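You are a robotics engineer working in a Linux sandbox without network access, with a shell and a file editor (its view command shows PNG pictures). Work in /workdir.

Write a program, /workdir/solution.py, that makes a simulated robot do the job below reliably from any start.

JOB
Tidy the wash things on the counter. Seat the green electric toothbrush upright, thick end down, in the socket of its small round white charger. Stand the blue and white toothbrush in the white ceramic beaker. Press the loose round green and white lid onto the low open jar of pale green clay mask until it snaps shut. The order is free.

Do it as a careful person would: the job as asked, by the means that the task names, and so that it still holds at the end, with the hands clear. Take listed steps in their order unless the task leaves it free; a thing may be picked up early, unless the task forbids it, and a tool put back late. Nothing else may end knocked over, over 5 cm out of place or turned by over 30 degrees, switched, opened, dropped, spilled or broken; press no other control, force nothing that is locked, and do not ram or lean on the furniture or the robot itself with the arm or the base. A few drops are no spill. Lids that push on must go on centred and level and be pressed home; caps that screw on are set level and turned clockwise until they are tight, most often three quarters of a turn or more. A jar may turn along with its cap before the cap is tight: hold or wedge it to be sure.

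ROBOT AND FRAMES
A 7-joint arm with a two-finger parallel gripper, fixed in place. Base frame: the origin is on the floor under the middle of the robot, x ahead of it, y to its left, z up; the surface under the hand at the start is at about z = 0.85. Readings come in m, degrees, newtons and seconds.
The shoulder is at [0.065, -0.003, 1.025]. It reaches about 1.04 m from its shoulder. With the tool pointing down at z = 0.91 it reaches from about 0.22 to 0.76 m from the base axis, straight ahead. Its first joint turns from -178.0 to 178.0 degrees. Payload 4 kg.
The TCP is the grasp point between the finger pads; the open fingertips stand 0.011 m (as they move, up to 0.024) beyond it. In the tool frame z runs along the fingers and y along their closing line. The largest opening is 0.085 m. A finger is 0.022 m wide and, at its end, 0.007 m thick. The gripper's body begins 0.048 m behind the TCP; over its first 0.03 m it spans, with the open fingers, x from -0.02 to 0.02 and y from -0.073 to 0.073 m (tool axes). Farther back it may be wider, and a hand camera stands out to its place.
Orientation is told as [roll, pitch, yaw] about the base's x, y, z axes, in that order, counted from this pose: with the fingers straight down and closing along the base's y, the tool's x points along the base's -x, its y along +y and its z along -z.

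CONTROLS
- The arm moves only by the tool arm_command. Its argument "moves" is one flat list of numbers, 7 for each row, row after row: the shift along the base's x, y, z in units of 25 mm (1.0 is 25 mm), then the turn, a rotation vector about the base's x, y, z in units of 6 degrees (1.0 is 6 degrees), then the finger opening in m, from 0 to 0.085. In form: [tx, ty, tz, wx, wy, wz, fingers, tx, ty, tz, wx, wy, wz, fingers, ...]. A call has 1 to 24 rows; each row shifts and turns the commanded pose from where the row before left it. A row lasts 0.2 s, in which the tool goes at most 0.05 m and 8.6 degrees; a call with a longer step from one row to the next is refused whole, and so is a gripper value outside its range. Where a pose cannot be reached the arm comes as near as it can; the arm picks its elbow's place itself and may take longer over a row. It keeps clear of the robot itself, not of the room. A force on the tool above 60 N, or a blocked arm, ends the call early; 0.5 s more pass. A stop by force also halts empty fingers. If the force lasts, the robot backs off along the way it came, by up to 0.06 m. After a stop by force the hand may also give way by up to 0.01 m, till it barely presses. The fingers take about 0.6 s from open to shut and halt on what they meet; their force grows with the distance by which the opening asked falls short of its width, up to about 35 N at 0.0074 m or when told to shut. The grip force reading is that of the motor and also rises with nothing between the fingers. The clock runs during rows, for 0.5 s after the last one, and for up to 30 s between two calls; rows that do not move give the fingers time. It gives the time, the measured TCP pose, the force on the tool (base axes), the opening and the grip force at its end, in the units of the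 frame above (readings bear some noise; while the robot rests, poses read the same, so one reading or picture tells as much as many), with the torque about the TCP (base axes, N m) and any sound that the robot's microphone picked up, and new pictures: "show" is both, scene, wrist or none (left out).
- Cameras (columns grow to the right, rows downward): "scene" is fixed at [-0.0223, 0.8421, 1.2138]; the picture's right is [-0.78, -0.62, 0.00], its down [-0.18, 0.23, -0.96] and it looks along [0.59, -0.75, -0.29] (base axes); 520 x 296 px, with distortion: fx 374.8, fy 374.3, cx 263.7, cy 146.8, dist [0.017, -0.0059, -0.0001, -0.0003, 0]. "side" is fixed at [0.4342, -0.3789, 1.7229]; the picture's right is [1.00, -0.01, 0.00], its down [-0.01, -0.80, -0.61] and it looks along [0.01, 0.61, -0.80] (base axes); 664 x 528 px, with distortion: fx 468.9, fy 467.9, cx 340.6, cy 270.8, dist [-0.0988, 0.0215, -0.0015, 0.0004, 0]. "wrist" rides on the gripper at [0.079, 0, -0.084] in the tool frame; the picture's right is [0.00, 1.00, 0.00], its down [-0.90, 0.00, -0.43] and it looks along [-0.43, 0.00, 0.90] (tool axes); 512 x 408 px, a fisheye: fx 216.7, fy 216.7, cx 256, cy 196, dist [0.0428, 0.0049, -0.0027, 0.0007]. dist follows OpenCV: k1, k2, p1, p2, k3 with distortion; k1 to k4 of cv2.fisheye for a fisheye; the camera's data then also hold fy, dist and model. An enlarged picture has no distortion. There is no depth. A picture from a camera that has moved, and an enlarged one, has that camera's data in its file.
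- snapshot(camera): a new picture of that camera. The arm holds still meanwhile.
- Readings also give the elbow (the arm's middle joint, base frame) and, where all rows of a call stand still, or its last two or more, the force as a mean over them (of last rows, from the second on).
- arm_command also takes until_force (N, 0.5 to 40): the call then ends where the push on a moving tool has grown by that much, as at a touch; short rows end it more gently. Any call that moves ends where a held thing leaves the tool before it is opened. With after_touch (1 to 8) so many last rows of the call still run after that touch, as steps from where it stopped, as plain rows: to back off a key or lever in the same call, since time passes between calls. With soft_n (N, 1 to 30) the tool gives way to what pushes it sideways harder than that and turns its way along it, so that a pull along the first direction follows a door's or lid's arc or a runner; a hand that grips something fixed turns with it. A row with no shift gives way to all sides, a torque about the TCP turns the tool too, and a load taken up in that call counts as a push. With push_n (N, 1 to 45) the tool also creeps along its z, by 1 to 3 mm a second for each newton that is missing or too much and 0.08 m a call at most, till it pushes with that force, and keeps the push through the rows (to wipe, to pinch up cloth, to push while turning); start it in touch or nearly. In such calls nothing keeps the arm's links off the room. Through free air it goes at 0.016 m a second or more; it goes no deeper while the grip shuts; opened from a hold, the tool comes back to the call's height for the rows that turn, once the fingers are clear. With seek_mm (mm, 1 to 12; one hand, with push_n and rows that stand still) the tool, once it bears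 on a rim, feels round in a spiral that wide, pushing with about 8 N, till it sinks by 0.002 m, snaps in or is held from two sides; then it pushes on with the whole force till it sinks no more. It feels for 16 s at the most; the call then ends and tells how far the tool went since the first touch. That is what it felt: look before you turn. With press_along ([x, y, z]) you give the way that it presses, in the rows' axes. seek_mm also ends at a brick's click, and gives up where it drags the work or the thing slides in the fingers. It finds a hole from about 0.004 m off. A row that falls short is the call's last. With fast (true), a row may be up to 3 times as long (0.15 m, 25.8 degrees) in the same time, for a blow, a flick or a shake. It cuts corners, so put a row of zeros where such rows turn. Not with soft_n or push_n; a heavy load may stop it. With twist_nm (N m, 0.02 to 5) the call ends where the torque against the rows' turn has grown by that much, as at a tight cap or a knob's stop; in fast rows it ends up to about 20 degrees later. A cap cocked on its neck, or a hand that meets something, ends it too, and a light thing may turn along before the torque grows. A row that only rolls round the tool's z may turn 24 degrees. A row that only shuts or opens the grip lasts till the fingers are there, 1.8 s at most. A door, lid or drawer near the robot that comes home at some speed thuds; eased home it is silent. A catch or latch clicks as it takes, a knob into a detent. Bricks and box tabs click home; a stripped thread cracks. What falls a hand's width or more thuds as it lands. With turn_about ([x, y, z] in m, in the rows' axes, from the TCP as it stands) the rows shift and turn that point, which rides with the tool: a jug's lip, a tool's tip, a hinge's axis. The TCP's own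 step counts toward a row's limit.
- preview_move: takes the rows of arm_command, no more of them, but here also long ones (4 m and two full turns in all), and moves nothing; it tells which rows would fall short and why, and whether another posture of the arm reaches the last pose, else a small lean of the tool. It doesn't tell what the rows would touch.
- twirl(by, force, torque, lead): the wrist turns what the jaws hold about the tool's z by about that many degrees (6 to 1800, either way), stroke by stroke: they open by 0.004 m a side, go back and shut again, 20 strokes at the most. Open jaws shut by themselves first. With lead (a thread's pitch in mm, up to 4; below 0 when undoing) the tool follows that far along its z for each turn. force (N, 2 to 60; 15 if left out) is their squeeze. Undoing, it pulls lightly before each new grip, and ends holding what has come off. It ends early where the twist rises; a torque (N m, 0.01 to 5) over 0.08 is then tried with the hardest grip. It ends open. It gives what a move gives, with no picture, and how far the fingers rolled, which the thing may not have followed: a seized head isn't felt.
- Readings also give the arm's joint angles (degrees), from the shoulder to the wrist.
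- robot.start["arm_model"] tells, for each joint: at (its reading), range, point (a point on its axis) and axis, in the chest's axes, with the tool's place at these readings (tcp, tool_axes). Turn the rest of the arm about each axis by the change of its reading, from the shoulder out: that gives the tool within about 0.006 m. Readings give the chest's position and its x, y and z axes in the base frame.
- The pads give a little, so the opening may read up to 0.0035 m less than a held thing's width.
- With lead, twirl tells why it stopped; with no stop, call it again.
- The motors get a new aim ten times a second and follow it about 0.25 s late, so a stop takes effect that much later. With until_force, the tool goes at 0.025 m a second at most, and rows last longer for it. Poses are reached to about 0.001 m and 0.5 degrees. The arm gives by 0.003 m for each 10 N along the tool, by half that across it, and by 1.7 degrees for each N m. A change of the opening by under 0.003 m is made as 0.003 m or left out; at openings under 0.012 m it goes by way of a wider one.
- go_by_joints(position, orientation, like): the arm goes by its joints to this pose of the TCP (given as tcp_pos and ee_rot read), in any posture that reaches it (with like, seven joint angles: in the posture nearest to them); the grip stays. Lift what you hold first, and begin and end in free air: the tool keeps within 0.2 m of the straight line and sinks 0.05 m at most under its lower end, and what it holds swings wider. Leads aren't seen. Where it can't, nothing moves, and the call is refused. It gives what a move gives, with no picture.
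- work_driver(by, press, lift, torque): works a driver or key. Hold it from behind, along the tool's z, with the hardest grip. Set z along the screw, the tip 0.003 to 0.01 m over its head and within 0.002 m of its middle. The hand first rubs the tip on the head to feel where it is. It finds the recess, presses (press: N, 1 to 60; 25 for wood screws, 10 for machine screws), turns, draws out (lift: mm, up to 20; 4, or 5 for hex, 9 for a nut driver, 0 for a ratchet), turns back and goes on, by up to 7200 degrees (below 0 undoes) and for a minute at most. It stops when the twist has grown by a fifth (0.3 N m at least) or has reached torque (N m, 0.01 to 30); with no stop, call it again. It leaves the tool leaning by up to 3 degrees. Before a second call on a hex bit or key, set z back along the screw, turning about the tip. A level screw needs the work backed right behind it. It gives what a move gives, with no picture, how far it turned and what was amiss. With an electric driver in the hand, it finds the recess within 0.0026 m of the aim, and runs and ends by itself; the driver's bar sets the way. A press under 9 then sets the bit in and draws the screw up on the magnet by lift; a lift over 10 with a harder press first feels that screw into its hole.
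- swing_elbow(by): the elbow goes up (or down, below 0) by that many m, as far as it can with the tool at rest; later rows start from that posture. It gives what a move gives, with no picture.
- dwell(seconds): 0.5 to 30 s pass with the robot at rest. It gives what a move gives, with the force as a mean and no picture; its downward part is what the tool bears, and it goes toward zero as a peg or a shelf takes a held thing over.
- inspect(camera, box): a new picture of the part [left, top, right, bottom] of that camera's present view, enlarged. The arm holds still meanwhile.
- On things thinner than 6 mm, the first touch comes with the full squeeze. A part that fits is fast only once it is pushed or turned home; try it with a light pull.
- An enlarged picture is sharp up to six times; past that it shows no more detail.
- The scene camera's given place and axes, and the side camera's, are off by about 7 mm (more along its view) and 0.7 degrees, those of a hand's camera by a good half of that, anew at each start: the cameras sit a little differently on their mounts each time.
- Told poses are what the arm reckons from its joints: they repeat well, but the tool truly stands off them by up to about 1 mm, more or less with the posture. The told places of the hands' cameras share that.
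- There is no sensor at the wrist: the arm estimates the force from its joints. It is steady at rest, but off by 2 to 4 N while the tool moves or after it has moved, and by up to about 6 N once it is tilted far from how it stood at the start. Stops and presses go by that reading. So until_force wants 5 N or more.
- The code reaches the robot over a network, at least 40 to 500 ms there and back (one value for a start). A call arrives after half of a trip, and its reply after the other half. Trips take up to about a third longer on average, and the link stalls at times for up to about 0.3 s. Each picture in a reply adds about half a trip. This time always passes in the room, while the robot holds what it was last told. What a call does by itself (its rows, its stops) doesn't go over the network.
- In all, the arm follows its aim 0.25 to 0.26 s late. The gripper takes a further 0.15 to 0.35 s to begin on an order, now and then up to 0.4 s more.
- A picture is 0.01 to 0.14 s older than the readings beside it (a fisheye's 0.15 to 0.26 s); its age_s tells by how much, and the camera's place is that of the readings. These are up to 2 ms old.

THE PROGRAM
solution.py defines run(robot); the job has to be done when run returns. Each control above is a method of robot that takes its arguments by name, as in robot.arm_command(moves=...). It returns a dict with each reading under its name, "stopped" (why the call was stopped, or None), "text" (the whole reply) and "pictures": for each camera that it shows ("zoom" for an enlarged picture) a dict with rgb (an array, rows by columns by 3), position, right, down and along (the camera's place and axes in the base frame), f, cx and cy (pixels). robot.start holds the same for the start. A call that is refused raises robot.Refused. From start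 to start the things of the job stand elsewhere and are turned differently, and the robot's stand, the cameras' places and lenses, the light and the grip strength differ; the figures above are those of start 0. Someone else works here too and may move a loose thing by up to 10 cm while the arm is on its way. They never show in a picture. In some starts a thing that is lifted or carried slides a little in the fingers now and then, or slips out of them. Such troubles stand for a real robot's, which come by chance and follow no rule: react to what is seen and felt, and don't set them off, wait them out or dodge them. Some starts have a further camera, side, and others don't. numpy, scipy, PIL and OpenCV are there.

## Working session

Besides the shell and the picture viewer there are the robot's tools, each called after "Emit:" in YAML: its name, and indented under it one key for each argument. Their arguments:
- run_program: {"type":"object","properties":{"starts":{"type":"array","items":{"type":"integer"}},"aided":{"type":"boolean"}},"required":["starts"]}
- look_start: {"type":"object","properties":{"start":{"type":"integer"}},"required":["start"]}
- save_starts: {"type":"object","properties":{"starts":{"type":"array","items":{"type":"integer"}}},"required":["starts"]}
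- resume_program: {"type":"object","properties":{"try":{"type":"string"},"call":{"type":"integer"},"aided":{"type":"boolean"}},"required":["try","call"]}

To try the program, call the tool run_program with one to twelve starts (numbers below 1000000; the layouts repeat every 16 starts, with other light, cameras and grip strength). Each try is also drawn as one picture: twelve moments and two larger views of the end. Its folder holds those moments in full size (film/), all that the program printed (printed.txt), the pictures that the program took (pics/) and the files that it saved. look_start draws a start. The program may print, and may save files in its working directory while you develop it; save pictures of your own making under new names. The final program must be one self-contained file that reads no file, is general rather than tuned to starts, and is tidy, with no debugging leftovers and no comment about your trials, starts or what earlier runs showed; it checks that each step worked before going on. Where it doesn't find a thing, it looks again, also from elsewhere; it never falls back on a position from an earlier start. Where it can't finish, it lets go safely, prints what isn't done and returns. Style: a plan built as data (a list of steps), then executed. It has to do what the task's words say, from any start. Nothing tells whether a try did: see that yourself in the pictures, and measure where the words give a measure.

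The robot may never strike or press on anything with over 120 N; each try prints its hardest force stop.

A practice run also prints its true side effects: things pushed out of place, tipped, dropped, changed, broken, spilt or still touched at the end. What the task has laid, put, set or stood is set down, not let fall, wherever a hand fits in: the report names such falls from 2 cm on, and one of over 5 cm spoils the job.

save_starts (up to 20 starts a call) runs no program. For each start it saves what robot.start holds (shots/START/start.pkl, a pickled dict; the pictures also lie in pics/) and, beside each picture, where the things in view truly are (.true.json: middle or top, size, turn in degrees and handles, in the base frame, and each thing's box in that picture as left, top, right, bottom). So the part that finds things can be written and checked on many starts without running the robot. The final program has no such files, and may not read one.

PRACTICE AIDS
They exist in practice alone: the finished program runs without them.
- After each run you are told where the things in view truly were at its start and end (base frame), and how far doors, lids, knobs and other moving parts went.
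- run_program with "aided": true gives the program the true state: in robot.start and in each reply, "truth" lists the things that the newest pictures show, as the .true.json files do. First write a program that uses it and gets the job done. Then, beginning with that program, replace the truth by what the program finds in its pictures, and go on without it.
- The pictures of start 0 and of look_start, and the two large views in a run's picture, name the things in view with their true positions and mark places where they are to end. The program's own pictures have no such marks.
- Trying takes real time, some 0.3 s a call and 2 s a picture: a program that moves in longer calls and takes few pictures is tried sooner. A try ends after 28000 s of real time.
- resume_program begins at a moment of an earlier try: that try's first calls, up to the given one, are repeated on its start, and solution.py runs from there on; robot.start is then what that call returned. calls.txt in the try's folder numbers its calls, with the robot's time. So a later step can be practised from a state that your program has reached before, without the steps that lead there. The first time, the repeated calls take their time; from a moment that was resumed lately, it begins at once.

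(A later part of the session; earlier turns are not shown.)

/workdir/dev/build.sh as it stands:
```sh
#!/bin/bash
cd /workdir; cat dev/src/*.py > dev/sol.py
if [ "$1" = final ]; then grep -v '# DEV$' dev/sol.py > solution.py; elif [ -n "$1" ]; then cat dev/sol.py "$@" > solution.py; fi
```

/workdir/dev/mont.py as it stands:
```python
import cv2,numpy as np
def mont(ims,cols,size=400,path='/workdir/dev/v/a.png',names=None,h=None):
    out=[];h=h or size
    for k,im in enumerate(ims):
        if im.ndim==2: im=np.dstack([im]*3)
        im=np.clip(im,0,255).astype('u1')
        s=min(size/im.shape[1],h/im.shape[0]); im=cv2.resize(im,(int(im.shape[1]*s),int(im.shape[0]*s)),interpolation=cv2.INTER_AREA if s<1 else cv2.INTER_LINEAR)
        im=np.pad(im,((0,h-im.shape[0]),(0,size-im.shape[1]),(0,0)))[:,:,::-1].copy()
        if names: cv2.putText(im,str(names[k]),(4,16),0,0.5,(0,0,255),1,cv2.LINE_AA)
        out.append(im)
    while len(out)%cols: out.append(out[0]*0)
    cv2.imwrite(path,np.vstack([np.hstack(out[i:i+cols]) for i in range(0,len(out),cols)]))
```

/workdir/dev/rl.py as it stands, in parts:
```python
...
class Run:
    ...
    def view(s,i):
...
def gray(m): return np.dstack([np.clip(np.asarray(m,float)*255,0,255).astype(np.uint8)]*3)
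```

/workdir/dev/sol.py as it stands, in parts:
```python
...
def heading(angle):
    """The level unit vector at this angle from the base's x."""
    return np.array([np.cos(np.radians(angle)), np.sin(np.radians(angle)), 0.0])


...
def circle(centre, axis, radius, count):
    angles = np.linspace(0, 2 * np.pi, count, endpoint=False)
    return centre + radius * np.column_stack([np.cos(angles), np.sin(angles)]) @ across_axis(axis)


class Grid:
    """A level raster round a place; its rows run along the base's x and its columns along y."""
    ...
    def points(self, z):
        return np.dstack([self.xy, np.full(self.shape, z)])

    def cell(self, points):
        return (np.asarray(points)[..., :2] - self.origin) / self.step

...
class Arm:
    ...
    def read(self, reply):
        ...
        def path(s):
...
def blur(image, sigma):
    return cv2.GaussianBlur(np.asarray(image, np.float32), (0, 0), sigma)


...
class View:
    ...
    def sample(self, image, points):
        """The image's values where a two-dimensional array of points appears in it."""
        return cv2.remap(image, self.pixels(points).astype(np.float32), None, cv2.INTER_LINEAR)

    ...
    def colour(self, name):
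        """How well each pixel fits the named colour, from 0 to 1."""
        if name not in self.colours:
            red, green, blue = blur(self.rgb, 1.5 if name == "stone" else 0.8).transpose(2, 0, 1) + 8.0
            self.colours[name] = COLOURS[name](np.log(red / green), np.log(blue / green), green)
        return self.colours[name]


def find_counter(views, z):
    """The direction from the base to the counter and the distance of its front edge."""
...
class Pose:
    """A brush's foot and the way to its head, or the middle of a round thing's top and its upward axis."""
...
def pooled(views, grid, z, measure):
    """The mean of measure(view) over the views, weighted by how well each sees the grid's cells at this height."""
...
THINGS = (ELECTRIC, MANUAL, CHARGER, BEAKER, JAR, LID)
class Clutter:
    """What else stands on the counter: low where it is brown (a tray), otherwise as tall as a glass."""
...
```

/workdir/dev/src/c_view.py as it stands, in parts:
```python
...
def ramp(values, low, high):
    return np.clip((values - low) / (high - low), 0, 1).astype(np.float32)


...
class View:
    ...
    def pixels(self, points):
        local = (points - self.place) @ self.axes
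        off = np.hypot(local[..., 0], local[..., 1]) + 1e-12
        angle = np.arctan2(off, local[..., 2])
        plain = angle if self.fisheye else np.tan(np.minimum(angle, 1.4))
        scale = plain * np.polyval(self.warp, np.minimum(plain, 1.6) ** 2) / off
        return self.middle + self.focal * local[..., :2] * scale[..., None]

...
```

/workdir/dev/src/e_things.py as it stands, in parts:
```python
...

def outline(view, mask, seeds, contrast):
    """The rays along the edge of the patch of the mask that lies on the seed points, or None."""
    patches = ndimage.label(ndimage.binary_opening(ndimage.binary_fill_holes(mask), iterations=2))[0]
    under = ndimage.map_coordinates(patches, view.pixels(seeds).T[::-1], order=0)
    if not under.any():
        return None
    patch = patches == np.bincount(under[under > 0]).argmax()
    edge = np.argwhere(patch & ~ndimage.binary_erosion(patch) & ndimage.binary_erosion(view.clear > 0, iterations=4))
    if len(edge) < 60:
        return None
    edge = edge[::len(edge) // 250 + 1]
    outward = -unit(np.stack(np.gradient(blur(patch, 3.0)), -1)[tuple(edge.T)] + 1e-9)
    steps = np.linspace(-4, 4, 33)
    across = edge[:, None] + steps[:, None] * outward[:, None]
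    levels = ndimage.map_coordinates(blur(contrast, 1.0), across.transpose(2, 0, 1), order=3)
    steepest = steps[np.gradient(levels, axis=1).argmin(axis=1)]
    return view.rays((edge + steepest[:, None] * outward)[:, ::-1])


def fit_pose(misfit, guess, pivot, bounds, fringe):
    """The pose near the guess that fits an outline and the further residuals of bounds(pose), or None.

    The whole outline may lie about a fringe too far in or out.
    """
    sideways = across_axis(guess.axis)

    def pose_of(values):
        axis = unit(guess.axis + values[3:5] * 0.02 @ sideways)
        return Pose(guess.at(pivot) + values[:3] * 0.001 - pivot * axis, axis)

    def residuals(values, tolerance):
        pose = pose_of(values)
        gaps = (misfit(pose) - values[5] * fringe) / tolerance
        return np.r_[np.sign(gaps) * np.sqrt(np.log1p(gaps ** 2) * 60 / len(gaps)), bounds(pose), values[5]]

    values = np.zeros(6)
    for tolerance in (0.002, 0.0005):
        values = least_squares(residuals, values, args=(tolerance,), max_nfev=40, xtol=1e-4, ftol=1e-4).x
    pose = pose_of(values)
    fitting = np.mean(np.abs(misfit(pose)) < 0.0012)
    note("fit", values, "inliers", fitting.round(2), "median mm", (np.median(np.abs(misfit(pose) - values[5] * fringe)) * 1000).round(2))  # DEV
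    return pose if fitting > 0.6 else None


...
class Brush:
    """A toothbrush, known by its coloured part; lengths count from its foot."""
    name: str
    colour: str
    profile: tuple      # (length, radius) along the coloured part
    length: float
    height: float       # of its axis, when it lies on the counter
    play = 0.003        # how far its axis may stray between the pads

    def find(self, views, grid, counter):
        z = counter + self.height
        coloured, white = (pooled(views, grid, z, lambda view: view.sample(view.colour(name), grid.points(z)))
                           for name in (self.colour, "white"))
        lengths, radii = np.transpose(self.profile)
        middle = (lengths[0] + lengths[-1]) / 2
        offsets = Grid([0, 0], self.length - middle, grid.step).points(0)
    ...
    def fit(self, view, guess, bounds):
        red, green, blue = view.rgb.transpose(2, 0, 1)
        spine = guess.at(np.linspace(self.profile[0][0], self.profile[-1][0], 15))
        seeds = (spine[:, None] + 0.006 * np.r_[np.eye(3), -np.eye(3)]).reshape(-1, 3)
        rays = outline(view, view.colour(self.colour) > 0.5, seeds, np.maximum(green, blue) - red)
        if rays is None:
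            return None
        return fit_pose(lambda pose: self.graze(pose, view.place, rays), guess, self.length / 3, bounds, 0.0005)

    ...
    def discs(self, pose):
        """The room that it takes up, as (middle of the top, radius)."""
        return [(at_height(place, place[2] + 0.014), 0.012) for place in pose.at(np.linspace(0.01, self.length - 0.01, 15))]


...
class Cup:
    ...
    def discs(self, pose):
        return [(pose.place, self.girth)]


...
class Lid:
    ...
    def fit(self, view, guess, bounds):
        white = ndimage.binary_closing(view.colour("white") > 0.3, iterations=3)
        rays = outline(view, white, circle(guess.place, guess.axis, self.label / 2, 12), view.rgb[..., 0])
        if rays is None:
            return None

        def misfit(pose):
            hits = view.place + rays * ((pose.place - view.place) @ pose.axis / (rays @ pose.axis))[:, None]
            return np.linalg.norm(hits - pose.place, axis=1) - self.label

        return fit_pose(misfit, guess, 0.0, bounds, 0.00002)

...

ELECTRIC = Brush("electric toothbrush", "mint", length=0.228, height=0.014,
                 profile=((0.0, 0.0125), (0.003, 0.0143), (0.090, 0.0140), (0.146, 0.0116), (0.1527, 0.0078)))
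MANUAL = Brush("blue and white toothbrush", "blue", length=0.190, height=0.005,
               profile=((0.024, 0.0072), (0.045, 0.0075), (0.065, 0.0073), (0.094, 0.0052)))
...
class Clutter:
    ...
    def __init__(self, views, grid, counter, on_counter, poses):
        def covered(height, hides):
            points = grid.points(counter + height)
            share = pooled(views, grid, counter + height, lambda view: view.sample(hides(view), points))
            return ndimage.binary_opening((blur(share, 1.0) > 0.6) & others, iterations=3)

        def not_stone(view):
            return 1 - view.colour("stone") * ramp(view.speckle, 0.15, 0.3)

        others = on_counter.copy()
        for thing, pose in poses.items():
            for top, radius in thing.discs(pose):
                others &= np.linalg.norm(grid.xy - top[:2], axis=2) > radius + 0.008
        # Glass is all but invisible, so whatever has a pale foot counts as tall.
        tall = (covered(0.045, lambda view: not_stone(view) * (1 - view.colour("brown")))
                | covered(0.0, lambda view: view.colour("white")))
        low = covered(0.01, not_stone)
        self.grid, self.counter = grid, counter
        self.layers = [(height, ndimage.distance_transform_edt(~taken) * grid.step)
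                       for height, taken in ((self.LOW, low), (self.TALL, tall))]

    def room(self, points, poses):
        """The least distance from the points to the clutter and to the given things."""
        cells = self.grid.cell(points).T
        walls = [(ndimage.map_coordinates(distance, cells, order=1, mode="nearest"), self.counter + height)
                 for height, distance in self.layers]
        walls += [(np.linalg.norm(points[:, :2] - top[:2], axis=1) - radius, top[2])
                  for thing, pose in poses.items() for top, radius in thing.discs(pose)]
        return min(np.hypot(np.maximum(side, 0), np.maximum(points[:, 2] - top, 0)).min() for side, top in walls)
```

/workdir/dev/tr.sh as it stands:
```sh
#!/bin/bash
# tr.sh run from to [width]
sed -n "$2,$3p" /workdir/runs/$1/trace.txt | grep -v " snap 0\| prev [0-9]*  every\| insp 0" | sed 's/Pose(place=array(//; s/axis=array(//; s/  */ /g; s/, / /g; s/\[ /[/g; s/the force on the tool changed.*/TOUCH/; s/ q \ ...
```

```bash
cd /workdir/dev && ./tr.sh 007_start0 181 196; ./tr.sh 007_start0 538 554;  ./tr.sh 007_start0 648 690; echo; ./tr.sh 007_start13 140 156; ./tr.sh 007_start13 200 228;  ./tr.sh 007_start13 502 509 400
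```

```text
154 5 t: 153.4 [0.6565 0.5351 1.0236] [0.9 -45.1 18.2] F [-0.2 -0.6 -2.7] w 0.0264
 TRUE electric toothbrush [0.668 0.54 1.012] 109.0 0
155 17 {'until_force': 7} t: 157.5 [0.6567 0.5349 0.9901] [1.2 -45.4 17.9] F [-1.1 -1.0 0.8] w 0.0264 stopped in row 15: TOUCH
 TRUE electric toothbrush [0.668 0.54 0.978] 109.0 0
# seated at [0.6687 0.5403 0.8651]) [-0.0009 -0.0035 1. ]))
157 2 t: 159.2 [0.6569 0.5347 0.99] [1.2 -45.4 17.9] F [-0.7 -1.2 0.1] w 0.0516
# STEP draw_back
159 8 t: 161.8 [0.6096 0.518 1.0391] [1.2 -45.4 17.9] F [1.1 1.1 -0.1] w 0.0516
 TRUE electric toothbrush [0.667 0.54 0.978] 109.0 0
160 6 t: 163.9 [0.589 0.5104 1.1204] [1.2 -45.4 17.9] F [-0.5 0.6 -1.0] w 0.0852
# STEP check_charger
# fit [-18.873 -4.6073 21.23 -3.8116 12.2428 -0.1765] inliers 0.9 median mm 0.09
# standing [0.668  0.5404 0.8872]) [-0.2372 -0.0738 0.9687]))
# SETBACK the electric toothbrush is not seen upright in the charger
508 20 t: 591.9 [0.3639 0.3301 1.0711] [4.0 -10.4 161.8] F [1.3 0.2 -1.0] w 0.0852
509 20 t: 597.0 [0.4629 0.2012 0.9781] [-0.2 25.4 42.1] F [0.7 1.6 0.1] w 0.0852
# choice (0.128 25)
# sight blue and white toothbrush 0.93 [0.3627 0.1117 0.8556]) [0.7431 0.6691 0. ]))
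# fit [1.2117 1.0872 -0.0014 -0.6306 0.0003 -0.4481] inliers 1.0 median mm 0.04
# measured blue and white toothbrush [0.3634 0.1134 0.8556]) [0.7515 0.6597 0. ]))
516 6 t: 600.9 [0.4647 0.2015 0.9128] [-0.1 24.7 41.0] F [0.3 1.1 1.7] w 0.03
# sight blue and white toothbrush 0.94 [0.3624 0.1118 0.8556]) [0.7431 0.6691 0. ]))
# fit [1.7655 1.2373 -0.002 -0.6483 0.0005 -0.7656] inliers 1.0 median mm 0.03
# measured blue and white toothbrush [0.3636 0.1136 0.8556]) [0.7518 0.6594 0. ]))
522 4 t: 604.5 [0.4642 0.2014 0.8985] [-0.1 24.7 41.0] F [0.5 2.2 0.7] w 0.03
523 7 {'until_force': 6} t: 606.2 [0.4649 0.2021 0.8967] [0.4 24.5 41.3] F [1.3 0.7 2.8] w 0.03 stopped in row 4: TOUCH
# SETBACK the fingers met something on their way round the blue and white toothbrush
618 4 t: 674.7 [0.4639 0.2023 0.8974] [0.2 24.9 41.4] F [-1.1 0.9 1.3] w 0.0296
619 7 {'until_force': 6} t: 677.1 [0.4638 0.203 0.878] [0.2 24.6 41.4] F [0.0 1.5 2.3] w 0.0296
620 2 t: 678.8 [0.4646 0.2035 0.8783] [0.2 24.6 41.4] F [1.3 0.9 1.2] w 0.0075
 TRUE toothbrush [0.434 0.176 0.858] 42.0 1
# grasped [0.1133 -0.0006 0.0769]) [-0.9092 0.0046 -0.4163]))
622 7 t: 681.2 [0.4644 0.2031 0.9486] [0.2 24.7 41.4] F [1.0 1.7 0.2] w 0.0075
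 TRUE toothbrush [0.433 0.176 0.929] 42.0 1
# fit [-0.3269 -0.2983 -1.6594 0.4153 0.9201 -0.2916] inliers 1.0 median mm 0.03
# held blue and white toothbrush [0.1125 -0.0012 0.0796]) [-0.9014 0.0129 -0.4329])) middle [0.4339 0.1764 0.9249] [0.7424 0.6697 0.0167]
# STEP carry_to_beaker
# ranked [0.0242 0.0234 0.0227 0.0221 0.0214 0.0202]
# travel arch 3 room 0.005206036749276 0.003931634447340926
631 14 t: 687.1 [0.6292 0.3734 1.1264] [1.0 -44.1 50.3] F [-0.7 -0.5 -1.9] w 0.0075
 TRUE toothbrush [0.63 0.377 1.08] 51.0 69
# sight beaker 0.91 [0.6497 0.4023 0.9556]) [0. 0. 1.]))
# rim beaker 0.64
# measured beaker [0.6507 0.4029 0.9556]) [0. 0. 1.]))
# STEP stand_in_beaker
# fit [-0.3413 0.7665 -1.3391 -0.434 0.5474 0.2699] inliers 1.0 median mm 0.05
# held blue and white toothbrush [0.1128 -0.0004 0.0816]) [-0.8952 0.0126 -0.4454])) middle [0.6328 0.38 1.0789] [0.2089 0.2591 0.943 ]
642 7 t: 692.4 [0.6673 0.4219 1.1165] [0.5 -43.6 51.2] F [-0.2 0.7 -0.6] w 0.0075
 TRUE toothbrush [0.668 0.425 1.07] 52.0 68
643 24 {'until_force': 6} t: 698.1 [0.6671 0.4224 1.0452] [0.4 -43.7 51.3] F [-0.2 1.1 -1.0] w 0.0075
 TRUE toothbrush [0.668 0.426 0.999] 52.0 68
644 17 {'until_force': 6} t: 702.4 [0.6573 0.4085 0.9973] [0.5 -43.7 51.2] F [0.5 0.9 -0.3] w 0.0075
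 TRUE toothbrush [0.658 0.412 0.951] 52.0 68
645 2 t: 704.5 [0.6573 0.4087 0.997] [0.5 -43.6 51.2] F [0.4 1.1 0.3] w 0.0324
 TRUE toothbrush [0.66 0.415 0.942] 52.0 60
# STEP draw_back
647 8 t: 707.1 [0.6274 0.3702 1.0483] [0.5 -43.6 51.2] F [-0.4 1.0 -1.0] w 0.0324
648 6 t: 709.2 [0.6145 0.3544 1.1295] [0.5 -43.7 51.2] F [0.5 0.9 -1.9] w 0.0848
# STEP check_beaker
# blue area mm2 374.0

121 7 t: 108.4 [0.4227 -0.0146 0.9474] [-0.2 45.1 90.0] F [0.0 -1.5 -0.8] w 0.0265
 TRUE electric toothbrush [0.422 -0.024 0.935] -180.0 90
 TRUE electric toothbrush [0.422 -0.024 0.934] -180.0 90
# fit [-0.4225 0.4001 0.2005 0.0268 0.3225 -0.4761] inliers 0.97 median mm 0.08
# held electric toothbrush [0.0786 0.0013 0.0973]) [-0.7  -0.0002 -0.7141])) middle [0.4215 -0.025 0.9354] [-0.0023 1. 0.0082]
# STEP carry_to_charger
# ranked [0.0219 0.0216 0.0209 0.0188 0.0185 0.0172]
# travel arch 2 room 0.030944182381878942 0.028000000000000004
130 19 t: 110.6 [0.5036 -0.0224 1.0114] [-19.0 32.6 72.1] F [1.6 0.3 0.3] w 0.0 stopped in row 4: the held thing left the tool; the commanded pose is now the measured one
 TRUE electric toothbrush [0.478 0.015 0.864] -1.0 90
# SETBACK a move was cut short (stopped in row 4: the held thing left the tool; the commanded pose is now the measured one)
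132 1 t: 111.4 [0.5036 -0.0224 1.0114] [-19.0 32.6 72.1] F [1.0 0.1 -0.4] w 0.0
 TRUE electric toothbrush [0.481 0.014 0.864] -1.0 90
133 4 t: 112.8 [0.5032 -0.0226 1.0201] [-19.0 32.6 72.1] F [0.5 -1.0 0.5] w 0.0
# STEP pick_up
# ranked [0.025 0.023 0.021 0.021 0.019 0.019]
# travel arch 0 room 0.043295556400600683 0.028000000000000004
181 10 t: 163.2 [0.4813 0.0229 0.9767] [-0.3 45.1 90.0] F [-0.4 -1.1 1.1] w 0.085
# choice (0.115 45)
# sight electric toothbrush 0.74 [0.4808 -0.1035 0.8641]) [0. 1. 0.]))
# fit [-0.6432 3.2328 -0.0002 -1.2026 0. -0.1106] inliers 1.0 median mm 0.07
# measured electric toothbrush [0.4783 -0.1003 0.8641]) [0.024  0.9997 0. ]))
188 6 t: 165.8 [0.4814 0.0251 0.911] [0.2 45.2 88.6] F [0.7 -0.8 0.6] w 0.0503
# sight electric toothbrush 0.64 [0.4799 -0.105  0.8641]) [0. 1. 0.]))
# fit [0.097 5.0627 -0.0006 -1.2009 0.0002 -0.0989] inliers 1.0 median mm 0.06
# measured electric toothbrush [0.4782 -0.0999 0.8641]) [0.024  0.9997 0. ]))
194 4 t: 168.0 [0.4817 0.0252 0.8974] [0.2 44.6 88.7] F [-0.5 -0.1 1.3] w 0.0503
195 7 {'until_force': 6} t: 170.0 [0.4808 0.0249 0.8759] [0.3 44.7 88.7] F [0.8 -0.4 1.1] w 0.0503
196 2 t: 171.6 [0.4808 0.0251 0.8765] [0.1 44.7 88.6] F [-0.1 -0.2 2.6] w 0.0265 heard: click
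 TRUE electric toothbrush [0.48 0.014 0.864] -1.0 90
# grasped [0.0802 -0.0006 0.0967]) [-0.7108 0.0016 -0.7034]))
198 7 t: 173.6 [0.4806 0.0248 0.9462] [0.0 44.8 88.6] F [-0.8 0.5 -1.2] w 0.0265
 TRUE electric toothbrush [0.48 0.014 0.933] -1.0 90
# fit [-1.4943 -0.5497 -0.098 0.3069 -0.2569 -0.3086] inliers 1.0 median mm 0.06
# held electric toothbrush [0.0808 0.0004 0.097 ]) [-0.7144 0.0078 -0.6997])) middle [0.479 0.0132 0.9336] [0.0166 0.9998 -0.0069]
# STEP carry_to_charger
472 1 t: 395.4 [0.4605 0.1499 1.161] [-0.1 15.1 -119.8] F [-2.0 0.0 1.1] w 0.085
473 4 t: 396.8 [0.4605 0.1499 1.161] [-0.1 15.1 -119.8] F [-2.0 0.0 1.2] w 0.085
474 2 t: 397.8 [0.4605 0.1499 1.161] [-0.1 15.1 -119.8] F [-2.0 -0.1 1.2] w 0.085
# STEP locate
# STEP pick_up
# ranked [0.025 0.023 0.021 0.021 0.019 0.019]
478 prev 20 would fall short: row 12 13 14 15 16 17 18 19 20 (row 12: joint 1 6 at its end (1 is at the shoulder); short by 0.021 m and 3.0 degrees; another posture of the arm reaches the last pose)
479 prev 20 would fall short: row 13 14 15 16 17 18 19 20 (row 13: joint 1 6 at its end (1 is at the shoulder); short by 0.028 m and 4.0 degrees; another posture of the arm reaches the last pose)
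```

```bash
cd /workdir/dev && ./tr.sh 007_start5 428 440 170; ./tr.sh 007_start5 463 472 170; grep -o "^[0-9]* .* q \[[^]]*\]" ../runs/007_start13/trace.txt | awk 'NR%9==0' | sed 's/arm_.*t: [0-9.]*//; s/F .* q/q/' | head -24; python3 - <<'E'
from rl import *
ims=[];ms=[]
r=Run('007_start5')
idx=[i-2 if r.log[i-2][0]=='inspect' else i-1 if r.log[i-1][0]=='inspect' else i-3 for i,e in enumerate(r.log) if e[0]=='note' and e[1][0]=='SETBACK']
print(idx)
for i in (idx[0],idx[2]):
    v=r.view(i); ims.append(v.rgb); ms.append(gray(v.colour('white')*0.7+0.3*v.clear))
v=r.view(idx[5]); ims.append(v.rgb); ms.append(gray(v.colour('mint')*0.7+0.3*v.clear))
v=r.view(idx[5]-1); ims.append(v.rgb); v=r.view(len(r.log)-2); ms.append(v.rgb)
mont(ims+ms,4,340,h=300)
E
```

```text
386 6 t: 328.3 [0.2477 0.4021 0.9114] [0.2 14.9 150.0] F [-0.9 -0.2 2.5] w 0.0294
# sight blue and white toothbrush 0.94 [0.3633 0.3355 0.8542]) [-0.866 0.5  0. ]))
# fit [-1.222 0.9959 -0.0019 -0.1024 0.0004 -0.184 ] inliers 1.0 median mm 0.08
# measured blue and white toothbrush [0.3621 0.3366 0.8542]) [-0.867  0.4982 0. ]))
392 4 t: 330.8 [0.2487 0.4016 0.8964] [-0.4 15.0 150.3] F [0.1 -1.1 2.5] w 0.0294
393 7 {'until_force': 6} t: 332.9 [0.2478 0.4027 0.8763] [-0.4 15.0 150.3] F [0.4 -1.0 2.2] w 0.0294
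394 2 t: 334.6 [0.2474 0.4041 0.8804] [-0.7 14.9 150.3] F [-0.3 0.3 8.8] w 0.0
 TRUE toothbrush [0.283 0.388 0.858] 153.0 10
395 2 t: 336.5 [0.2473 0.404 0.88] [-0.7 14.9 150.3] F [0.2 -1.0 1.3] w 0.0301
 TRUE toothbrush [0.284 0.389 0.858] 152.0 11
# SETBACK the fingers did not close on the blue and white toothbrush
419 7 {'until_force': 6} t: 351.2 [0.2487 0.406 0.8762] [-0.1 15.0 152.2] F [0.4 -1.1 2.9] w 0.0301
420 2 t: 352.9 [0.249 0.4065 0.8794] [-0.2 14.9 152.1] F [-2.1 -1.9 5.3] w 0.0061
 TRUE toothbrush [0.285 0.391 0.859] 153.0 28
# grasped [0.122  0.0012 0.0585]) [-0.9664 -0.0029 -0.2571]))
422 7 t: 354.1 [0.2496 0.4058 0.9079] [-0.1 14.9 152.2] F [0.3 -1.5 -0.7] w 0.0 stopped in row 3: the held thing left the tool; the commanded pose is now the measured one
 TRUE toothbrush [0.284 0.388 0.858] 152.0 3
# SETBACK a move was cut short (stopped in row 3: the held thing left the tool; the commanded pose is now the measured one)
424 1 t: 355.0 [0.2496 0.4058 0.9079] [-0.1 15.0 152.2] F [0.1 -1.6 0.1] w 0.0
 TRUE toothbrush [0.285 0.39 0.858] 152.0 11
425 7 t: 357.1 [0.2494 0.4056 1.0197] [-0.1 14.9 152.2] F [-0.6 -0.5 0.5] w 0.0
14  [0.4205 -0.4997 1.1002] [0.2 19.6 120.0] q [-49.7 28.1 6.2 62.6 -1.0 69.9 -5.2]
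49  [0.4405 -0.5956 0.8875] [0.3 0.0 126.2] q [-57.6 69.4 -2.0 16.4 2.2 94.3 3.3]
82  [0.345 -0.4764 0.9517] [0.2 -0.1 125.6] q [-61.4 37.8 -4.2 70.2 2.9 72.2 2.8]
117  [0.4217 -0.0143 0.8962] [-0.1 45.2 90.0] q [35.3 34.2 8.3 111.3 38.7 64.7 -143.9]
139  [0.3797 -0.1 1.1195] [0.0 15.1 -104.7] q [-19.5 4.5 12.6 90.3 -15.3 89.9 108.1]
160  [0.4194 -0.4995 1.1004] [-0.1 20.3 119.9] q [-39.5 28.2 24.8 64.5 -12.2 69.3 1.9]
195  [0.4808 0.0249 0.8759] [0.3 44.7 88.7] q [36.6 42.9 11.2 96.7 33.2 68.7 -138.2]
234  [0.7912 -0.0921 1.1227] [0.0 -45.8 15.4] q [-14.4 32.6 3.9 64.8 -34.8 46.9 -131.7]
258  [0.7811 -0.1037 1.0498] [-0.1 25.2 -134.4] q [-20.6 59.0 -23.6 16.6 -0.6 92.0 56.1]
283  [0.42 -0.5003 1.1013] [0.0 20.4 120.2] q [-66.1 29.6 -24.2 62.9 17.3 70.0 -16.1]
308  [0.4795 -0.4192 1.1603] [-0.2 10.3 70.0] q [-43.0 43.3 -13.7 22.5 20.8 111.1 -68.6]
329  [0.4602 0.1499 1.1602] [0.1 14.8 -120.0] q [-34.5 16.1 -64.5 77.8 6.7 82.3 32.4]
353  [0.6203 -0.0495 1.1399] [0.1 34.9 -175.0] q [-140.0 -26.4 -99.0 86.1 -52.5 65.7 51.0]
382  [0.4999 -0.1498 1.1596] [-0.3 20.2 140.1] q [-139.2 -31.7 -80.2 80.0 -36.7 83.9 12.0]
406  [0.4601 0.1504 1.1601] [0.0 15.2 -120.0] q [-118.5 -17.0 -107.5 78.1 -30.4 90.7 67.6]
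430  [0.6197 -0.0503 1.1398] [-0.1 35.0 -175.0] q [-139.1 -29.6 -93.4 86.2 -57.4 69.5 54.0]
459  [0.6406 0.1006 1.1701] [0.2 29.9 -170.0] q [-129.8 -34.8 -94.7 69.8 -52.3 78.8 33.9]
489  [0.4605 0.1499 1.161] [-0.1 15.1 -119.8] q [-116.2 -20.4 -99.8 77.7 -34.7 93.6 71.5]
534  [0.4605 0.1499 1.161] [-0.1 15.1 -119.8] q [-116.2 -20.4 -99.8 77.7 -34.7 93.6 71.5]
[56, 93, 121, 169, 206, 281, 346, 353, 360, 367, 393, 420]
```

View /workdir/dev/v/a.png

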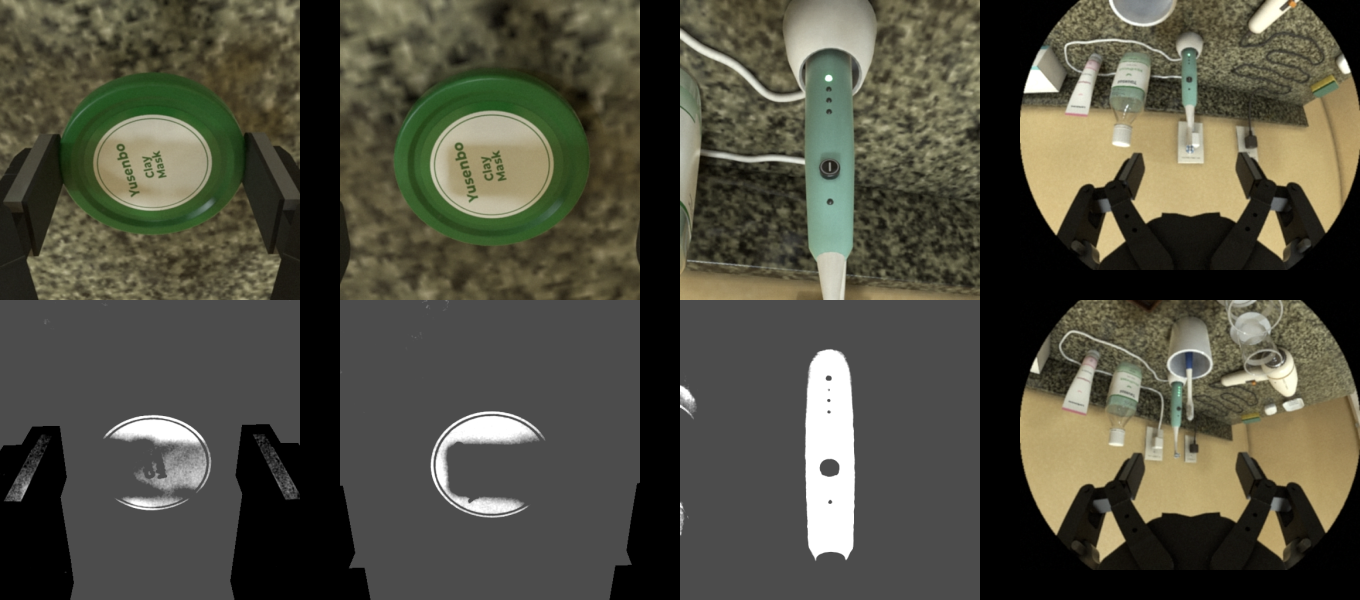

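```bash
cd /workdir/dev && ./tr.sh 007_start0 534 537; cat > t5.py <<'E'
from rl import *
import sys
def survey_views(r,k=0):
    ends=[i for i,e in enumerate(r.log) if e[0]=='note' and e[1][0]=='survey' and r.log[i-1][0]!='note' or (e[0]=='note' and e[1][0]=='survey' and r.log[i-1][1][0]!='survey')]
    e=ends[k]; s=e
    while s>0 and not (r.log[s][0]=='note' and s<e and r.log[s][1][0] in('STEP','survey','search')): s-=1
    views=[r.view(i) for i in range(s,e) if r.log[i][0]=='snapshot']
    poses={}
    while r.log[e][0]=='note' and r.log[e][1][0]=='survey':
        a=r.log[e][1]
        if a[2]>0.45: poses[[t for t in THINGS if t.name==a[1]][0]]=Pose(*a[3])
        e+=1
    return views,poses
def all_truth(r,upto=30):
    out={}
    for e in r.log[:upto]:
        for t in (e[2] or {}).get('truth') or []:
            if 'centre' in t: out.setdefault((t['name'],round(t['centre'][0],2),round(t['centre'][1],2)),t)
    return list(out.values())
if __name__=='__main__':
    ims=[]
    for arg in sys.argv[1:]:
        name,k=arg.split(':'); r=Run(name); views,poses=survey_views(r,int(k))
        inward,edge=find_counter(survey_views(r,0)[0],r.counter)
        mid=heading(inward)*(edge+0.33)+heading(inward+90)*-0.2
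        grid=Grid(mid,0.55,0.0025); inside=grid.points(0)@heading(inward)>edge+0.06
        c=Clutter(views,grid,r.counter,inside,poses)
        im=np.dstack([pooled(views,grid,r.counter,lambda v:v.sample(v.rgb[...,ch].copy(),grid.points(r.counter))) for ch in range(3)]).astype(np.float32)
        im=np.clip(im,0,255).astype('u1').copy()
        for (h,d),col in zip(c.layers,((0,0,255),(255,0,0))):
            cs,_=cv2.findContours((d==0).astype('u1'),cv2.RETR_LIST,cv2.CHAIN_APPROX_NONE); cv2.drawContours(im,cs,-1,col,1)
        for t in all_truth(r):
            if t['name']=='tumbler':
                cc=grid.cell(t['centre']); cv2.circle(im,(int(cc[1]),int(cc[0])),int(t['size'][0]/2/grid.step),(0,255,0),1)
        ims.append(im[::-1,::-1])
    mont(ims,min(len(ims),3),1380//max(2,min(len(ims),3)))
E
python3 t5.py 007_start0:0 007_start0:-1; python3 - <<'E'
import sys; sys.path.insert(0,'/workdir/dev')
from t5 import *
r=Run('007_start0')
for t in all_truth(r,40):
    if t['centre'][2]>0.84 and 'size' in t: print(t['name'],t['centre'],t['size'],end='; ')
E
```

```text
# STEP pick_up
# ranked [0. -0.002 -0.004 -0.004 -0.006 -0.006]
# travel arch 0 room 0.013528684634074223 0.010822947707259379
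electric toothbrush [0.303, 0.274, 0.864] [0.028, 0.028, 0.228]; toothbrush [0.434, 0.176, 0.858] [0.19, 0.015, 0.017]; clay mask jar [0.596, -0.112, 0.875] [0.064, 0.064, 0.049]; hair dryer [0.419, 0.547, 0.888] [0.193, 0.216, 0.084]; tumbler [0.497, 0.387, 0.903] [0.07, 0.068, 0.095]; tumbler [0.541, 0.292, 0.903] [0.07, 0.068, 0.095]; coaster [0.497, 0.387, 0.852] [0.09, 0.09, 0.005]; coaster [0.541, 0.292, 0.852] [0.09, 0.09, 0.005]; toothbrush beaker [0.651, 0.403, 0.903] [0.076, 0.074, 0.105]; lid [0.808, 0.503, 1.051] [0.038, 0.038, 0.03]; toothbrush charger [0.669, 0.54, 0.87] [0.057, 0.057, 0.04]; charger plug [0.758, 0.673, 1.03] [0.032, 0.038, 0.049]; mouthwash bottle [0.808, 0.503, 0.956] [0.076, 0.076, 0.213]; lid [0.767, 0.173, 0.938] [0.024, 0.024, 0.014]; lid [0.801, 0.135, 0.938] [0.024, 0.024, 0.014]; small conditioner bottle [0.767, 0.173, 0.899] [0.032, 0.032, 0.086]; guest tray [0.718, 0.182, 0.861] [0.26, 0.16, 0.022]; small shampoo bottle [0.801, 0.135, 0.899] [0.032, 0.032, 0.086]; lid [0.8, 0.001, 0.932] [0.024, 0.024, 0.014]; lid [0.699, -0.142, 0.855] [0.072, 0.072, 0.01]; small shower gel bottle [0.8, 0.001, 0.893] [0.032, 0.032, 0.086]; nail brush [0.903, 0.079, 0.867] [0.095, 0.036, 0.034]; 
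```

View /workdir/dev/v/a.png

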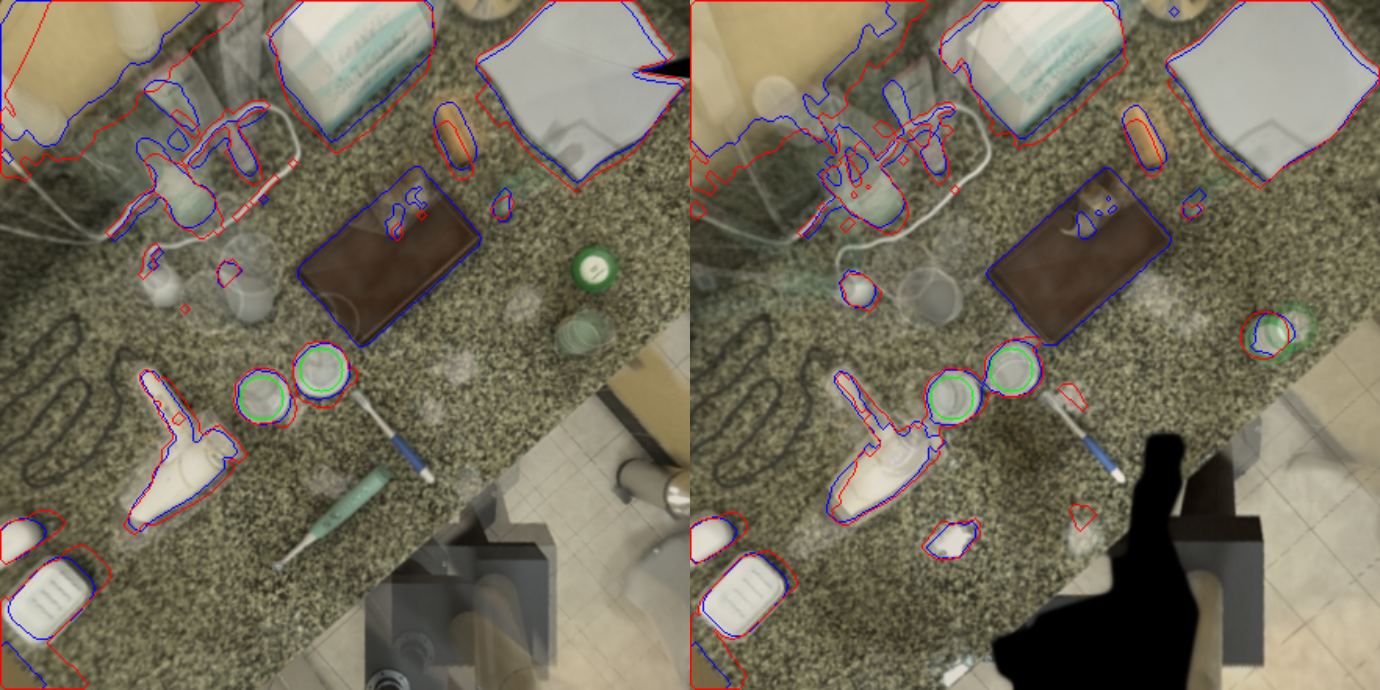

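```bash
cd /workdir/dev && python3 - <<'E'
p='src/e_things.py'; s=open(p).read()
s=s.replace("""        self.layers = [(height, ndimage.distance_transform_edt(~taken) * grid.step)
                       for height, taken in ((self.LOW, low), (self.TALL, tall))]
""","""        self.distances = [(ndimage.distance_transform_edt(~taken) - ndimage.distance_transform_edt(taken)) * grid.step
                          for taken in (low, tall)]
""")
old=s[s.index("    def room(self, points, poses):"):]
s=s.replace(old,'''    def room(self, points, poses, wary):
        """The least distance from the points to the clutter and the given things, below zero inside them.

        Wary, it reckons with tall things on the low ones.
        """
        cells = self.grid.cell(points).T
        walls = [(ndimage.map_coordinates(distance, cells, order=1, mode="nearest"), self.counter + height)
                 for distance, height in zip(self.distances, (self.TALL if wary else self.LOW, self.TALL))]
        walls += [(np.linalg.norm(points[:, :2] - top[:2], axis=1) - radius, top[2])
                  for thing, pose in poses.items() for top, radius in thing.discs(pose)]
        beside, over = np.array([side for side, _ in walls]), np.array([points[:, 2] - top for _, top in walls])
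        outside = np.hypot(np.maximum(beside, 0), np.maximum(over, 0))
        return (outside + np.minimum(np.maximum(beside, over), 0)).min()


''')
s=s.replace("fitting = np.mean(np.abs(misfit(pose)) < 0.0012)","fitting = np.mean(np.abs(misfit(pose) - values[5] * fringe) < 0.001)")
s=s.replace("return pose if fitting > 0.6 else None","return pose if fitting > 0.6 and abs(values[5]) < 3 else None")
s=s.replace("guess, self.length / 3, bounds, 0.0005)","guess, self.length / 3, bounds, self.fringe)")
s=s.replace("""    play = 0.003  ""","""    fringe: float       # how unsure its radius is, from whichever side it is seen
    play = 0.003  """)
s=s.replace("length=0.228, height=0.014,","length=0.228, height=0.014, fringe=0.0005,")
s=s.replace("length=0.190, height=0.005,","length=0.190, height=0.005, fringe=0.0012,")
s=s.replace("""        white = ndimage.binary_closing(view.colour("white") > 0.3, iterations=3)
        rays = outline(view, white, circle(guess.place, guess.axis, self.label / 2, 12), view.rgb[..., 0])
""","""        green = patch_under(view, view.colour("green") > 0.3, circle(guess.place, guess.axis, 0.8 * self.radius, 24))
        within = np.zeros(green.shape, np.uint8)
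        if green.any():
            cv2.fillConvexPoly(within, cv2.convexHull(cv2.findNonZero(green.astype(np.uint8))), 1)
        label = ndimage.binary_closing(within * (view.colour("greenish") < 0.5), iterations=2)
        rays = outline(view, label, circle(guess.place, guess.axis, self.label / 2, 12), view.rgb[..., 0])
""")
s=s.replace('''def outline(view, mask, seeds, contrast):
    """The rays along the edge of the patch of the mask that lies on the seed points, or None."""
    patches = ndimage.label(ndimage.binary_opening(ndimage.binary_fill_holes(mask), iterations=2))[0]
    under = ndimage.map_coordinates(patches, view.pixels(seeds).T[::-1], order=0)
    if not under.any():
        return None
    patch = patches == np.bincount(under[under > 0]).argmax()
''','''def patch_under(view, mask, seeds):
    """The connected patch of the mask on which most of the seed points lie."""
    patches = ndimage.label(mask)[0]
    under = ndimage.map_coordinates(patches, view.pixels(seeds).T[::-1], order=0)
    return patches == (np.bincount(under[under > 0]).argmax() if under.any() else -1)


def outline(view, mask, seeds, contrast):
    """The rays along the edge of the patch of the mask that lies on the seed points, or None."""
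    patch = patch_under(view, ndimage.binary_opening(ndimage.binary_fill_holes(mask), iterations=2), seeds)
''')
open(p,'w').write(s)

p='src/c_view.py'; s=open(p).read()
s=s.replace('''    "mint":''','''    "greenish": lambda r, b, g: ramp(r, -0.07, -0.13),
    "mint":''')
open(p,'w').write(s)
E
./build.sh; python3 t3.py 006_start0 007_start0 007_start13 007_start5 | cut -c1-120
```

```text
006_start0 113 lid err [ 0.1 -1.4 -0.4] tilt 0.0 0 fit [-0.5 -0.  -1.7 -0.   0.  -0. ] 1.0 0.02
006_start0 128 lid err [ 0.  -1.1 -0.2] tilt 0.3 0 fit [ 0.1 -0.6  0.5 -0.   0.   0. ] 1.0 0.02
006_start0 133 lid err [ 0.2 -1.7 -0.4] tilt 1.2 1 fit [-0.5  0.5  0.1  0.   0.  -0. ] 1.0 0.02
006_start0 228 lid err [-0.3 -1.1  0. ] tilt 0.0 0 fit [-0.1 -1.  -1.6 -0.   0.1 -0. ] 1.0 0.01
006_start0 243 lid err [-0.2 -1.2 -0.3] tilt 0.2 0 fit [ 0.1  0.4  0.8 -0.  -0.  -0. ] 1.0 0.01
006_start0 280 lid err [ 0.  -0.9 -0. ] tilt 0.3 0 fit [-0.4 -0.9 -1.  -0.2 -0.2 -0. ] 1.0 0.01
006_start0 295 lid err [ 0.2 -1.3 -1. ] tilt 0.1 0 fit [0.5 0.1 0.4 0.  0.  0. ] 1.0 0.01
006_start0 332 elec err [ 0.2 -1.7  1.4] tilt 89.6 90 fit [ 0.6 -1.   0.7  0.   0.3 -0.6] 0.97 0.08
006_start0 348 elec err [ 0.3 -0.7  1.1] tilt 0.4 1 fit [ 0.2 -0.2  1.2  0.1  0.6 -0.9] 1.0 0.11
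006_start0 358 elec err [ 0.2 -1.1  0.8] tilt 0.9 1 fit [ 0.1  0.1 -0.2  0.  -0.  -1.1] 0.91 0.16
007_start0 55 lid err [ 0.  -1.  -0.8] tilt 0.3 0 fit [-0.3 -1.3 -0.6 -0.2 -0.1 -0. ] 1.0 0.01
007_start0 70 lid err [ 0.  -1.3 -0.2] tilt 0.2 0 fit [-0.  -0.1 -0.7  0.  -0.  -0. ] 1.0 0.01
007_start0 75 lid err [ 0.3 -1.4 -0.5] tilt 0.2 0 fit [-0.   0.   0.2 -0.   0.  -0. ] 1.0 0.01
007_start0 125 elec err [-0.1 -1.5  2. ] tilt 89.2 90 fit [-0.6 -1.4  0.8 -0.6  0.6 -0.6] 0.94 0.06
007_start0 141 elec err [ 0.5 -0.9  0.7] tilt 1.0 1 fit [ 1.1 -0.3  0.6  0.2  0.9 -0.7] 0.97 0.12
007_start0 151 elec err [ 0.6 -0.3  0.2] tilt 0.2 0 fit [-0.1  0.3  0.3  0.   0.  -0.7] 0.88 0.11
007_start0 624 blue err [ 1.5  0.6 -3.4] tilt 89.8 1 fit [ 0.3 -0.2 -0.5  0.4  0.3 -0.4] 1.0 0.04
007_start0 639 blue err [ 2.7  2.9 -1. ] tilt 19.4 69 fit [-0.1  1.5 -2.1 -0.8  1.1  0.1] 1.0 0.05
007_start13 55 lid err [-1.2 -0.8 -1.8] tilt 0.3 0 fit [-1.2 -0.3 -1.2  0.1  0.1 -0. ] 1.0 0.02
007_start13 70 lid err [-1.  -1.6 -0.8] tilt 0.4 0 fit [ 0.6 -0.2  0.1 -0.   0.   0. ] 1.0 0.01
007_start13 75 lid err [-0.2 -1.1 -1.2] tilt 0.2 0 fit [-0.4  0.7  0.2 -0.1 -0.  -0. ] 1.0 0.02
007_start13 123 elec err [-0.5 -1.   1.4] tilt 89.5 90 fit [-0.4  0.4  0.2  0.   0.3 -0.5] 0.96 0.08
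007_start13 200 elec err [-1.  -0.8  0.6] tilt 90.4 90 fit [-1.5 -0.5 -0.1  0.3 -0.3 -0.3] 1.0 0.06
007_start13 215 elec err [0.  0.8 0.4] tilt 0.4 1 fit [-0.4  0.  -2.3 -0.4 -0.2 -0.7] 0.71 0.11
007_start13 225 elec err [1.7 1.4 0.5] tilt 0.6 1 fit [ 1.1  0.5  0.4  0.4  0.6 -0.6] 0.8 0.18
007_start5 56 lid err [ 0.4 -0.6 -2.5] tilt 0.1 0 fit [ 0.6  0.  -1.7  0.1  0.  -0. ] 1.0 0.02
007_start5 93 lid err [ 1.2  0.1 -1.9] tilt 0.1 0 fit [ 1.1  0.1 -2.1  0.1  0.1 -0. ] 1.0 0.01
007_start5 169 lid err [ 0.5 -0.5 -1.9] tilt 0.1 0 fit [ 0.6  0.1 -0.9  0.1  0.  -0. ] 1.0 0.02
007_start5 206 lid err [ 0.9  0.1 -1.7] tilt 0.1 0 fit [ 0.9  0.7 -1.1 -0.   0.1 -0. ] 1.0 0.02
007_start5 244 elec err [ 3.8 -0.6  0.4] tilt 88.2 90 fit [ 2.6 -0.6 -0.9 -0.7  1.5 -0. ] 0.92 0.09
007_start5 259 elec err [0.4 0.3 0.4] tilt 2.8 2 fit [-0.1 -1.2  3.9  2.3 -0.7 -1.1] 0.66 0.26
007_start5 269 elec err [ 0.6  0.4 -0.6] tilt 0.6 1 fit [-0.1  0.3 -0.2 -0.1 -0.4 -1.3] 0.61 0.23
007_start5 494 blue err [-0.6 -1.1 -4.6] tilt 89.2 11 fit [ 0.  -0.2 -1.4 -0.3  0.7  0. ] 1.0 0.06
007_start5 509 blue err [-2.4  1.9 -0.3] tilt 19.5 70 fit [ 0.3 -0.2  0.1 -0.1  0.1 -0.1] 1.0 0.08
```

```bash
cd /workdir/dev && python3 - <<'E'
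from rl import *
ims=[]
for n,i in (('007_start5',269),('007_start5',259),('007_start13',215)):
    r=Run(n); v=r.view(i); w=v.rgb.shape[1]//2
    red, green, blue = blur(v.rgb,0.8).transpose(2, 0, 1)+8
    for im in (v.rgb*1.3, gray(v.colour('mint')*0.7+0.3*v.clear), gray(0.5-2*np.log(red/green))): ims.append(im[:,w-70:w+70])
mont(ims,9,150,h=480)
E
```

```text
(no output)
```

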